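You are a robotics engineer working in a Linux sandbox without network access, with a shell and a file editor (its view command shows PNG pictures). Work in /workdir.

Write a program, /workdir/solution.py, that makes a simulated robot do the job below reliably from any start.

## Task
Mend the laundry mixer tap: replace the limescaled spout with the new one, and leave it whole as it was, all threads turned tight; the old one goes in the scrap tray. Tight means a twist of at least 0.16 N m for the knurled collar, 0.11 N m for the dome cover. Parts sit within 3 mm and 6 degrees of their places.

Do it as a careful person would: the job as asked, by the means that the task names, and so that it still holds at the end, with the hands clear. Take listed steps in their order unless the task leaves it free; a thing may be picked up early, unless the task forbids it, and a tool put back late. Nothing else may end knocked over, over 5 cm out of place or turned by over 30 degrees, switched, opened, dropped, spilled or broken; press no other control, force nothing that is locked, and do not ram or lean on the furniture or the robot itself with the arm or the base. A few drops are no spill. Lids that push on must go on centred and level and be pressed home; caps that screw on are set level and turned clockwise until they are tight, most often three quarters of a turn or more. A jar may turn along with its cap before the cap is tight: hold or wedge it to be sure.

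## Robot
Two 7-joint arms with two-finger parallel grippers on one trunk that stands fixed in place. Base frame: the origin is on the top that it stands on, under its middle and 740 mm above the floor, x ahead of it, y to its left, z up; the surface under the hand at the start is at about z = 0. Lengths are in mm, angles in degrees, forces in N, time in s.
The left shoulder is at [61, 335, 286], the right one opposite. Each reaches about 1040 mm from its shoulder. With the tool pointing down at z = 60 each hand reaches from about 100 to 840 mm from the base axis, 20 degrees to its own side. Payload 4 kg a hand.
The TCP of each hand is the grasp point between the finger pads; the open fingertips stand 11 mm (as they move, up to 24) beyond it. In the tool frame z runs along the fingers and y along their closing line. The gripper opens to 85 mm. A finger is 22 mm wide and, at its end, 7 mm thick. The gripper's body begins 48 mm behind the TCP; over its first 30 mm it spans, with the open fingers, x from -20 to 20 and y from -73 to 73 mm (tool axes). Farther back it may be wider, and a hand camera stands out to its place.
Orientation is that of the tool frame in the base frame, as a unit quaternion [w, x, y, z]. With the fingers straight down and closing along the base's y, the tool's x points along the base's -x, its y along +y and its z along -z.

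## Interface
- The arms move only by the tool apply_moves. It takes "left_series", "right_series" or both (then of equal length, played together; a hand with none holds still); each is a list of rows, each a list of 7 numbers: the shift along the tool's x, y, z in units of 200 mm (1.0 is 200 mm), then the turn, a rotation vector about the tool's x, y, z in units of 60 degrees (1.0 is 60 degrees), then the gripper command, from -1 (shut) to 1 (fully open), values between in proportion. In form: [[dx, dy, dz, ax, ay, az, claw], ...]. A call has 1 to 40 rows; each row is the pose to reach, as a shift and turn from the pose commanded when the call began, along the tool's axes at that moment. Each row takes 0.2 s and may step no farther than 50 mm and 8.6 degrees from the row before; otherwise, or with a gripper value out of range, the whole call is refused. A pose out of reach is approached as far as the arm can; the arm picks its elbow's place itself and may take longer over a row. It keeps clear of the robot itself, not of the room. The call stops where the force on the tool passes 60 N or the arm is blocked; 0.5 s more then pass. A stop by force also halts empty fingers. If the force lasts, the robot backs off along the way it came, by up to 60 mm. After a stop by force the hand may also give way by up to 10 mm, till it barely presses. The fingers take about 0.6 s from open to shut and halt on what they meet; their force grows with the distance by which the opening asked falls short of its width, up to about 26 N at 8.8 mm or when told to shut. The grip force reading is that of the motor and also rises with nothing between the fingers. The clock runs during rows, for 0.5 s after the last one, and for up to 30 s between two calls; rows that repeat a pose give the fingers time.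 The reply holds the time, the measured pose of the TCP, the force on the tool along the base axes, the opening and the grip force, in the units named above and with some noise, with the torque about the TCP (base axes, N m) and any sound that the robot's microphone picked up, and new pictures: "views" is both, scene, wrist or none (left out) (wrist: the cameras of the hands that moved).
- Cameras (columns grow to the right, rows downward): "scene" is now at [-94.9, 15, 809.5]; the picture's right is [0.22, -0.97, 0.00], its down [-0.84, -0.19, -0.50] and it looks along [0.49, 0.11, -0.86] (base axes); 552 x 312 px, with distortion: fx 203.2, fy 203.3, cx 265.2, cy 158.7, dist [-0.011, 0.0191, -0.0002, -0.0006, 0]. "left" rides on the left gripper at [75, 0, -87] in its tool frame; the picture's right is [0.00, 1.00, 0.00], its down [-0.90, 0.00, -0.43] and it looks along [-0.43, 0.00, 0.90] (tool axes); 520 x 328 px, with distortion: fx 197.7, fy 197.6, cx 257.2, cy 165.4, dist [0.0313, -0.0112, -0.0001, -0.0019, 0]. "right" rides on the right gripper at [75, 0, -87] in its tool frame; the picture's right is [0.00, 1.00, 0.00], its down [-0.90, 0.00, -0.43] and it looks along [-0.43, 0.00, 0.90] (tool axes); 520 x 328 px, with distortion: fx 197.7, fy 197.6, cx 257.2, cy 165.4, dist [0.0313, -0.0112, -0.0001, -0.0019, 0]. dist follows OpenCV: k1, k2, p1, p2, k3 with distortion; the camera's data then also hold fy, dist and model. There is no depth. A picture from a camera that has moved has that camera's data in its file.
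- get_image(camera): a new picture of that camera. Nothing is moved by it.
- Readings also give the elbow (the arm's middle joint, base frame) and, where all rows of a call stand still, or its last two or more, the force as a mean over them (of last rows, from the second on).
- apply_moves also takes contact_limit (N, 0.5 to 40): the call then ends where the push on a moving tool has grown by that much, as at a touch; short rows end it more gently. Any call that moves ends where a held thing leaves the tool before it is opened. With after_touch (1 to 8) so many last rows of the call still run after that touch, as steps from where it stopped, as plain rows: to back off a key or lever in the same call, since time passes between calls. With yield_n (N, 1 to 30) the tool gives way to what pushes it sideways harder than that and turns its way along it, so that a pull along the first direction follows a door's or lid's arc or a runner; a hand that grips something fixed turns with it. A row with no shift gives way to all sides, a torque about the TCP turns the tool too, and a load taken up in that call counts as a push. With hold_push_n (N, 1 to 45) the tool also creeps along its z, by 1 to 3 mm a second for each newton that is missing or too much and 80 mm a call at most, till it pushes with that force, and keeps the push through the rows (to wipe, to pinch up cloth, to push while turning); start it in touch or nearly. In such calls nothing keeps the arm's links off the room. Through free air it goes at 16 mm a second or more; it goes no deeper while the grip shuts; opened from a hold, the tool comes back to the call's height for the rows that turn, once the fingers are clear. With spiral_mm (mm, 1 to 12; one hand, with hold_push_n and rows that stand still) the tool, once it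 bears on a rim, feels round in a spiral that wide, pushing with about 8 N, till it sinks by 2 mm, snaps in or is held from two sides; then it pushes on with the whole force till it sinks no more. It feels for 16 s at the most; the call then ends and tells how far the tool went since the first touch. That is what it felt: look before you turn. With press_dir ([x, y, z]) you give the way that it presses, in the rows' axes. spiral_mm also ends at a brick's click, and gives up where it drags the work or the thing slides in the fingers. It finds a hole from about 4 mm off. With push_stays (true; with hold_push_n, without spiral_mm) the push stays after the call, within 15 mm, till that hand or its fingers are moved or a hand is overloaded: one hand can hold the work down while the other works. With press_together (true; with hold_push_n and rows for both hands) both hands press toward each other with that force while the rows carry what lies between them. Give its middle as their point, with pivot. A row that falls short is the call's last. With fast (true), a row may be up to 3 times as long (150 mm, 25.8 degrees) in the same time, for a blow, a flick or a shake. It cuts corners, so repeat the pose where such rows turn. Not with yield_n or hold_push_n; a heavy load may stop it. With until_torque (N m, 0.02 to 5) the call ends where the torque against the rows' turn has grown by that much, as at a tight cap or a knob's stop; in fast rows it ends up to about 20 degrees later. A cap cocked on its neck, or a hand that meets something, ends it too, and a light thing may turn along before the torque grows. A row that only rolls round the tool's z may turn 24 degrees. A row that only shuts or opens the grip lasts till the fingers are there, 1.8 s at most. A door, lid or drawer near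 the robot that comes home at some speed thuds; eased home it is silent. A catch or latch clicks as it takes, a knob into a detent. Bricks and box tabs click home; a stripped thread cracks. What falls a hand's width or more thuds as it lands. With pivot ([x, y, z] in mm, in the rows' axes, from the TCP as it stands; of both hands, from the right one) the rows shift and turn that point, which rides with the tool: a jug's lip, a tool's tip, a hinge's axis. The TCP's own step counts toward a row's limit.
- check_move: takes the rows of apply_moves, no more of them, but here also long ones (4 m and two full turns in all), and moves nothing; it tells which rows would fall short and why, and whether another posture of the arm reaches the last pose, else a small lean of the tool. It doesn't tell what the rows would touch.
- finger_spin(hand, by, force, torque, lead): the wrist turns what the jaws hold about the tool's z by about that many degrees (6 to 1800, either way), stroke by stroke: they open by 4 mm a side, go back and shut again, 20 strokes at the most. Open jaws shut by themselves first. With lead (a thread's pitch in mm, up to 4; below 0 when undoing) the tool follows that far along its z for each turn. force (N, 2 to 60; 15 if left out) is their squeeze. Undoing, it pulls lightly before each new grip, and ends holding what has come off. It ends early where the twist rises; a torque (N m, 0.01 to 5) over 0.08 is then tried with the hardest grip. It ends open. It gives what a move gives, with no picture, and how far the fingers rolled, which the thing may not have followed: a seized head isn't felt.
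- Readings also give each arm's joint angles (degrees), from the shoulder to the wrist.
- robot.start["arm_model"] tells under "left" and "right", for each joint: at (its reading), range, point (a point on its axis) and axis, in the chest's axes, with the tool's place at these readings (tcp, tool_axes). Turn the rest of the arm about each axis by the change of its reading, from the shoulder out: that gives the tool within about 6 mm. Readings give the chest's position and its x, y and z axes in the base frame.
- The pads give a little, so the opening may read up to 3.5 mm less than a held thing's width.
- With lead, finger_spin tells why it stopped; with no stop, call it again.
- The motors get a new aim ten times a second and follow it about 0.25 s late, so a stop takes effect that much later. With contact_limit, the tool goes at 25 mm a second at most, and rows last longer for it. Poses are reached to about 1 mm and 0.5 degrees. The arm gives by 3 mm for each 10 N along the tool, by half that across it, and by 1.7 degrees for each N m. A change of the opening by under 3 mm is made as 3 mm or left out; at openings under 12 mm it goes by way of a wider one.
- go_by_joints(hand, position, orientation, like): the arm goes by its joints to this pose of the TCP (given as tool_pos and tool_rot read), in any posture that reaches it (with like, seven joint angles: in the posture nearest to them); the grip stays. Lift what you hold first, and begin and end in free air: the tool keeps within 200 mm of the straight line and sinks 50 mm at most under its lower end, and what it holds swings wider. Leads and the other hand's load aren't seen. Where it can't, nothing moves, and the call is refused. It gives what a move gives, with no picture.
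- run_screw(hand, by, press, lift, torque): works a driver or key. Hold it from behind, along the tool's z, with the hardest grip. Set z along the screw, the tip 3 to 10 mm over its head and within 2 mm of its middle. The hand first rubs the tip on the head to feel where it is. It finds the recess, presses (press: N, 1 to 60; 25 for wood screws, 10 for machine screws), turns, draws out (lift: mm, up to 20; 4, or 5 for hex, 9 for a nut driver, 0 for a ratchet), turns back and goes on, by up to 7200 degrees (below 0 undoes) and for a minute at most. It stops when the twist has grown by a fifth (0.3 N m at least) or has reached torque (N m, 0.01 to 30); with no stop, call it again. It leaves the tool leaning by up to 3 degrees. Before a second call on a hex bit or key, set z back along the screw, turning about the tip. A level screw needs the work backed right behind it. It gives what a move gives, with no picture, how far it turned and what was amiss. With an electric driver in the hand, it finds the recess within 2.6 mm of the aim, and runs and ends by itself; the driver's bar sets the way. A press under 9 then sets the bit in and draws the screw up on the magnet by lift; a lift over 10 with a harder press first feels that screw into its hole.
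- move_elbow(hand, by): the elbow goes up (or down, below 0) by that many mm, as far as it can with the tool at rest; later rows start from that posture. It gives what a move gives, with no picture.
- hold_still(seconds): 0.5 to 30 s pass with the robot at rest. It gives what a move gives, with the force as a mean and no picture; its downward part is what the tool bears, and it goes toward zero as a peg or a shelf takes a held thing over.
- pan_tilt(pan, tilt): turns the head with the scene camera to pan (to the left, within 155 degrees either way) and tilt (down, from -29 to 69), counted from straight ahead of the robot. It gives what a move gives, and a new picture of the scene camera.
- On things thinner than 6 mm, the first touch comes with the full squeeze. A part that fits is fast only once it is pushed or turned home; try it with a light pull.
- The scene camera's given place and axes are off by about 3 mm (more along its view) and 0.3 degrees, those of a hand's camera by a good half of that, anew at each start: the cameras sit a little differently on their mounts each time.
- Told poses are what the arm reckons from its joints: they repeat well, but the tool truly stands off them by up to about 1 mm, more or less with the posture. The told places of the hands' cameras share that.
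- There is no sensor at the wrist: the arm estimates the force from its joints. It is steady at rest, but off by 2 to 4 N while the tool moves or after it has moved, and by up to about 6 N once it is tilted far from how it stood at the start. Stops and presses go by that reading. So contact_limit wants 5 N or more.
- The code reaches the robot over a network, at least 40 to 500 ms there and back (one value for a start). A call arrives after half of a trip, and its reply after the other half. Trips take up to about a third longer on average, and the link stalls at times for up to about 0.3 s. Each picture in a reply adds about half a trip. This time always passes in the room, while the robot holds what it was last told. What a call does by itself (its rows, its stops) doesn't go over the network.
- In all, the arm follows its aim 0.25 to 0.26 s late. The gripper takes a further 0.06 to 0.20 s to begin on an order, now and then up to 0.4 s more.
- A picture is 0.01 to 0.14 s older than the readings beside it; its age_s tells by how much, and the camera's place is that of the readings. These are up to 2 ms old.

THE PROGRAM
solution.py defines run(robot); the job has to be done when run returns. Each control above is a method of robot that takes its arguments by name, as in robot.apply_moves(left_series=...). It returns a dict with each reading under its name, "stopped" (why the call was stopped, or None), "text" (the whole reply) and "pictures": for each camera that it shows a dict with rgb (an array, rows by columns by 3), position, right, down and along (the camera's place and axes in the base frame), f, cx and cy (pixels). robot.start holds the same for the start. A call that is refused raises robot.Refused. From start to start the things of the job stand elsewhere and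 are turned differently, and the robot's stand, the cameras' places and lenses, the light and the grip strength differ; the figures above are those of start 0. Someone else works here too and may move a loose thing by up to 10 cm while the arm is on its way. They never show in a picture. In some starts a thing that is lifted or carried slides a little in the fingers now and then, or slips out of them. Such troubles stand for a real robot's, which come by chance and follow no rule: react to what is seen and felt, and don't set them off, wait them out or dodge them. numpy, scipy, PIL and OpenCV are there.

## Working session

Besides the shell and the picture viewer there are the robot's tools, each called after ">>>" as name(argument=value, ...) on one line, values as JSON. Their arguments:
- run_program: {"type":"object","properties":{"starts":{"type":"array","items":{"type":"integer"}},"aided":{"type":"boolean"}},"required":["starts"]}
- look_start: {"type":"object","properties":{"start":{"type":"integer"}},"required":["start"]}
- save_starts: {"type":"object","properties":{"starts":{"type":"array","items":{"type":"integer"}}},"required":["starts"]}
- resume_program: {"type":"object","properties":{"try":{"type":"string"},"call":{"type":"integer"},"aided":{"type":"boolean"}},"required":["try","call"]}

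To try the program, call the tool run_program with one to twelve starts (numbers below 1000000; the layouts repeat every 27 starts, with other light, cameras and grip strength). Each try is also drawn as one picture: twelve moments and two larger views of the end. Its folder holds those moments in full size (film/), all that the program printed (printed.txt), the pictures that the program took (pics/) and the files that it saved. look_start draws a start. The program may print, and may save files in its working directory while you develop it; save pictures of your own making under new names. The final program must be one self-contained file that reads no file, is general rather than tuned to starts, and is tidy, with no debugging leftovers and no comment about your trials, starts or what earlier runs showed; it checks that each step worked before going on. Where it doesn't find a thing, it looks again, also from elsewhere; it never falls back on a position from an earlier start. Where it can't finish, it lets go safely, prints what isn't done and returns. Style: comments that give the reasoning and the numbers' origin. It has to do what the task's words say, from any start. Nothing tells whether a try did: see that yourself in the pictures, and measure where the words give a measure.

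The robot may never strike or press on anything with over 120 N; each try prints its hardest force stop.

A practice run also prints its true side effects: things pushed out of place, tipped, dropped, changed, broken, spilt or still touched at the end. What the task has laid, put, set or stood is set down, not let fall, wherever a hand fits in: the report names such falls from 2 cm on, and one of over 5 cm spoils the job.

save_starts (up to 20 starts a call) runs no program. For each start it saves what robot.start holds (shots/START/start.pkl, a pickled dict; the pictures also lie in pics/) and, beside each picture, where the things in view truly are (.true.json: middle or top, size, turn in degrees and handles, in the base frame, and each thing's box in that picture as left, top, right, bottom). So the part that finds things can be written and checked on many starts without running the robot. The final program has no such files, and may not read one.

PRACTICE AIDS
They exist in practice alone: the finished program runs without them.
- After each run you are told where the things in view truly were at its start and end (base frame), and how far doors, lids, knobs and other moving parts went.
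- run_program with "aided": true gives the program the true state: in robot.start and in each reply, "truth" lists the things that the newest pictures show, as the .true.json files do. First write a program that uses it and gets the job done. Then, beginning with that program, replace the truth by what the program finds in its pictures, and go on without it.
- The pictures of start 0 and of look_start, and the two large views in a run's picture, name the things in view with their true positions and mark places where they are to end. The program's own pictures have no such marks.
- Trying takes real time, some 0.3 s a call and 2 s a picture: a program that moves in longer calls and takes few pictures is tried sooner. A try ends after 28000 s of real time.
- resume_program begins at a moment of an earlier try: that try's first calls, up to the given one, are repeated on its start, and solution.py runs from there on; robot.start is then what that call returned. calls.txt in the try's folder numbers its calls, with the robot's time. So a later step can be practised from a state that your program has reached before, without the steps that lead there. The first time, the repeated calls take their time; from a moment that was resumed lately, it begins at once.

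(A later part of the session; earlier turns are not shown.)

View /workdir/runs/049_start1025/film.png

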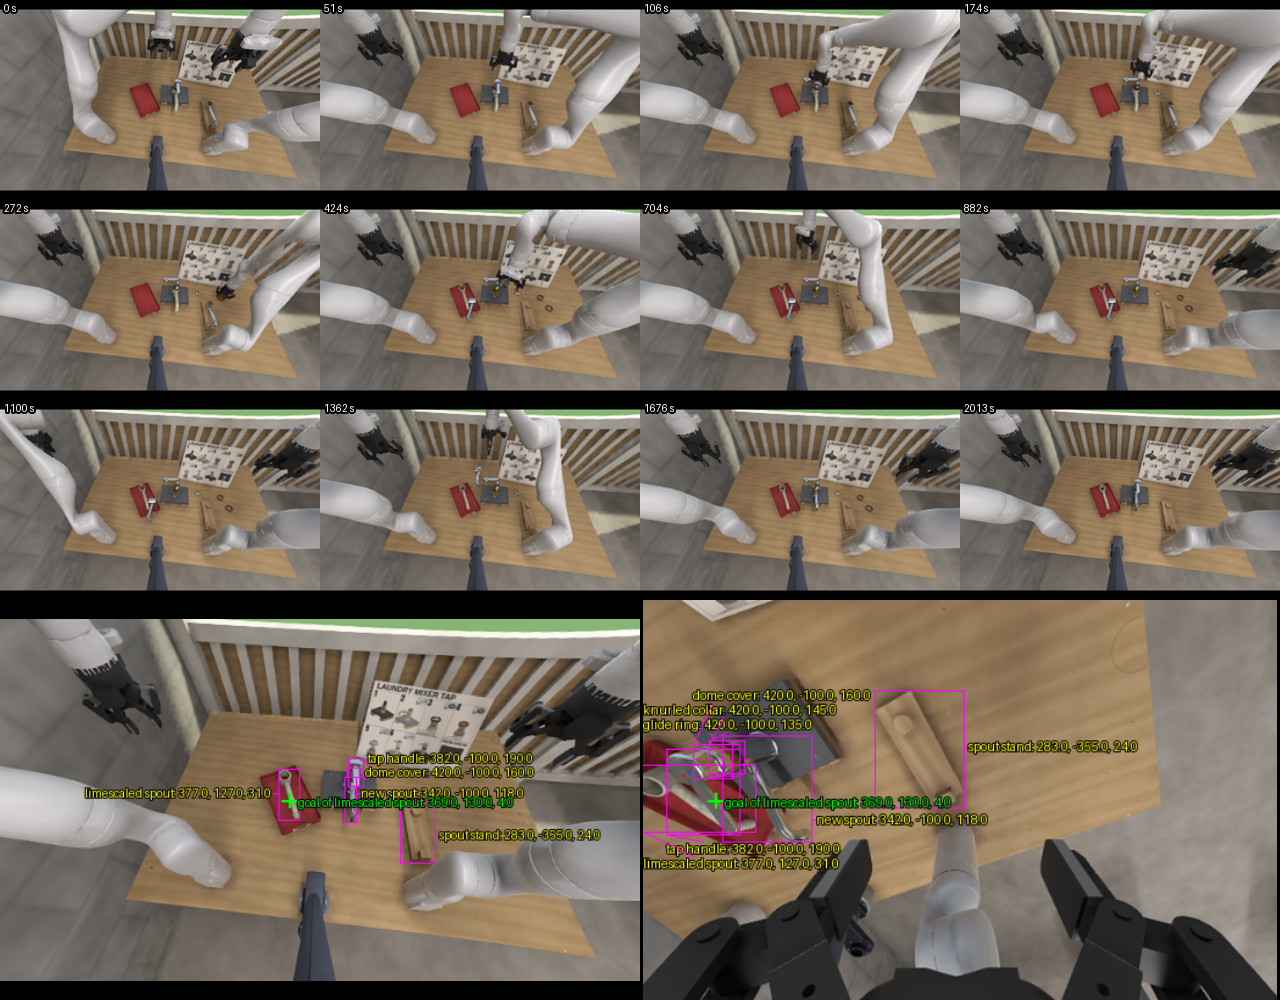

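```bash
cd /workdir && cat runs/049_start1025/printed.txt; grep -v 'apply_moves$\|get_image$' runs/049_start1025/calls.txt | awk '{print}' | grep -v 'move_elbow$' | head -40; ls runs/049_start1025/film; md5sum solution.py runs/049_start1025/solution.py
```

```text
new spout: it slipped out of the fingers
The tap is mended.
159 307.6 s check_move
188 362.3 s check_move
601 1469.8 s go_by_joints
602 1472.1 s go_by_joints
603 1475.1 s go_by_joints
604 1476.0 s go_by_joints
605 1478.2 s go_by_joints
606 1481.3 s go_by_joints
612 1495.0 s go_by_joints
613 1498.3 s go_by_joints
614 1500.5 s go_by_joints
615 1501.4 s go_by_joints
616 1504.9 s go_by_joints
617 1507.2 s go_by_joints
650 1606.9 s check_move
00_0s.png
01_51s.png
02_106s.png
03_174s.png
04_272s.png
05_424s.png
06_704s.png
07_882s.png
08_1100s.png
09_1362s.png
10_1676s.png
11_2013s.png
4dcfa4ac8f11c982cd82cfdf9527b58c  solution.py
4dcfa4ac8f11c982cd82cfdf9527b58c  runs/049_start1025/solution.py
```

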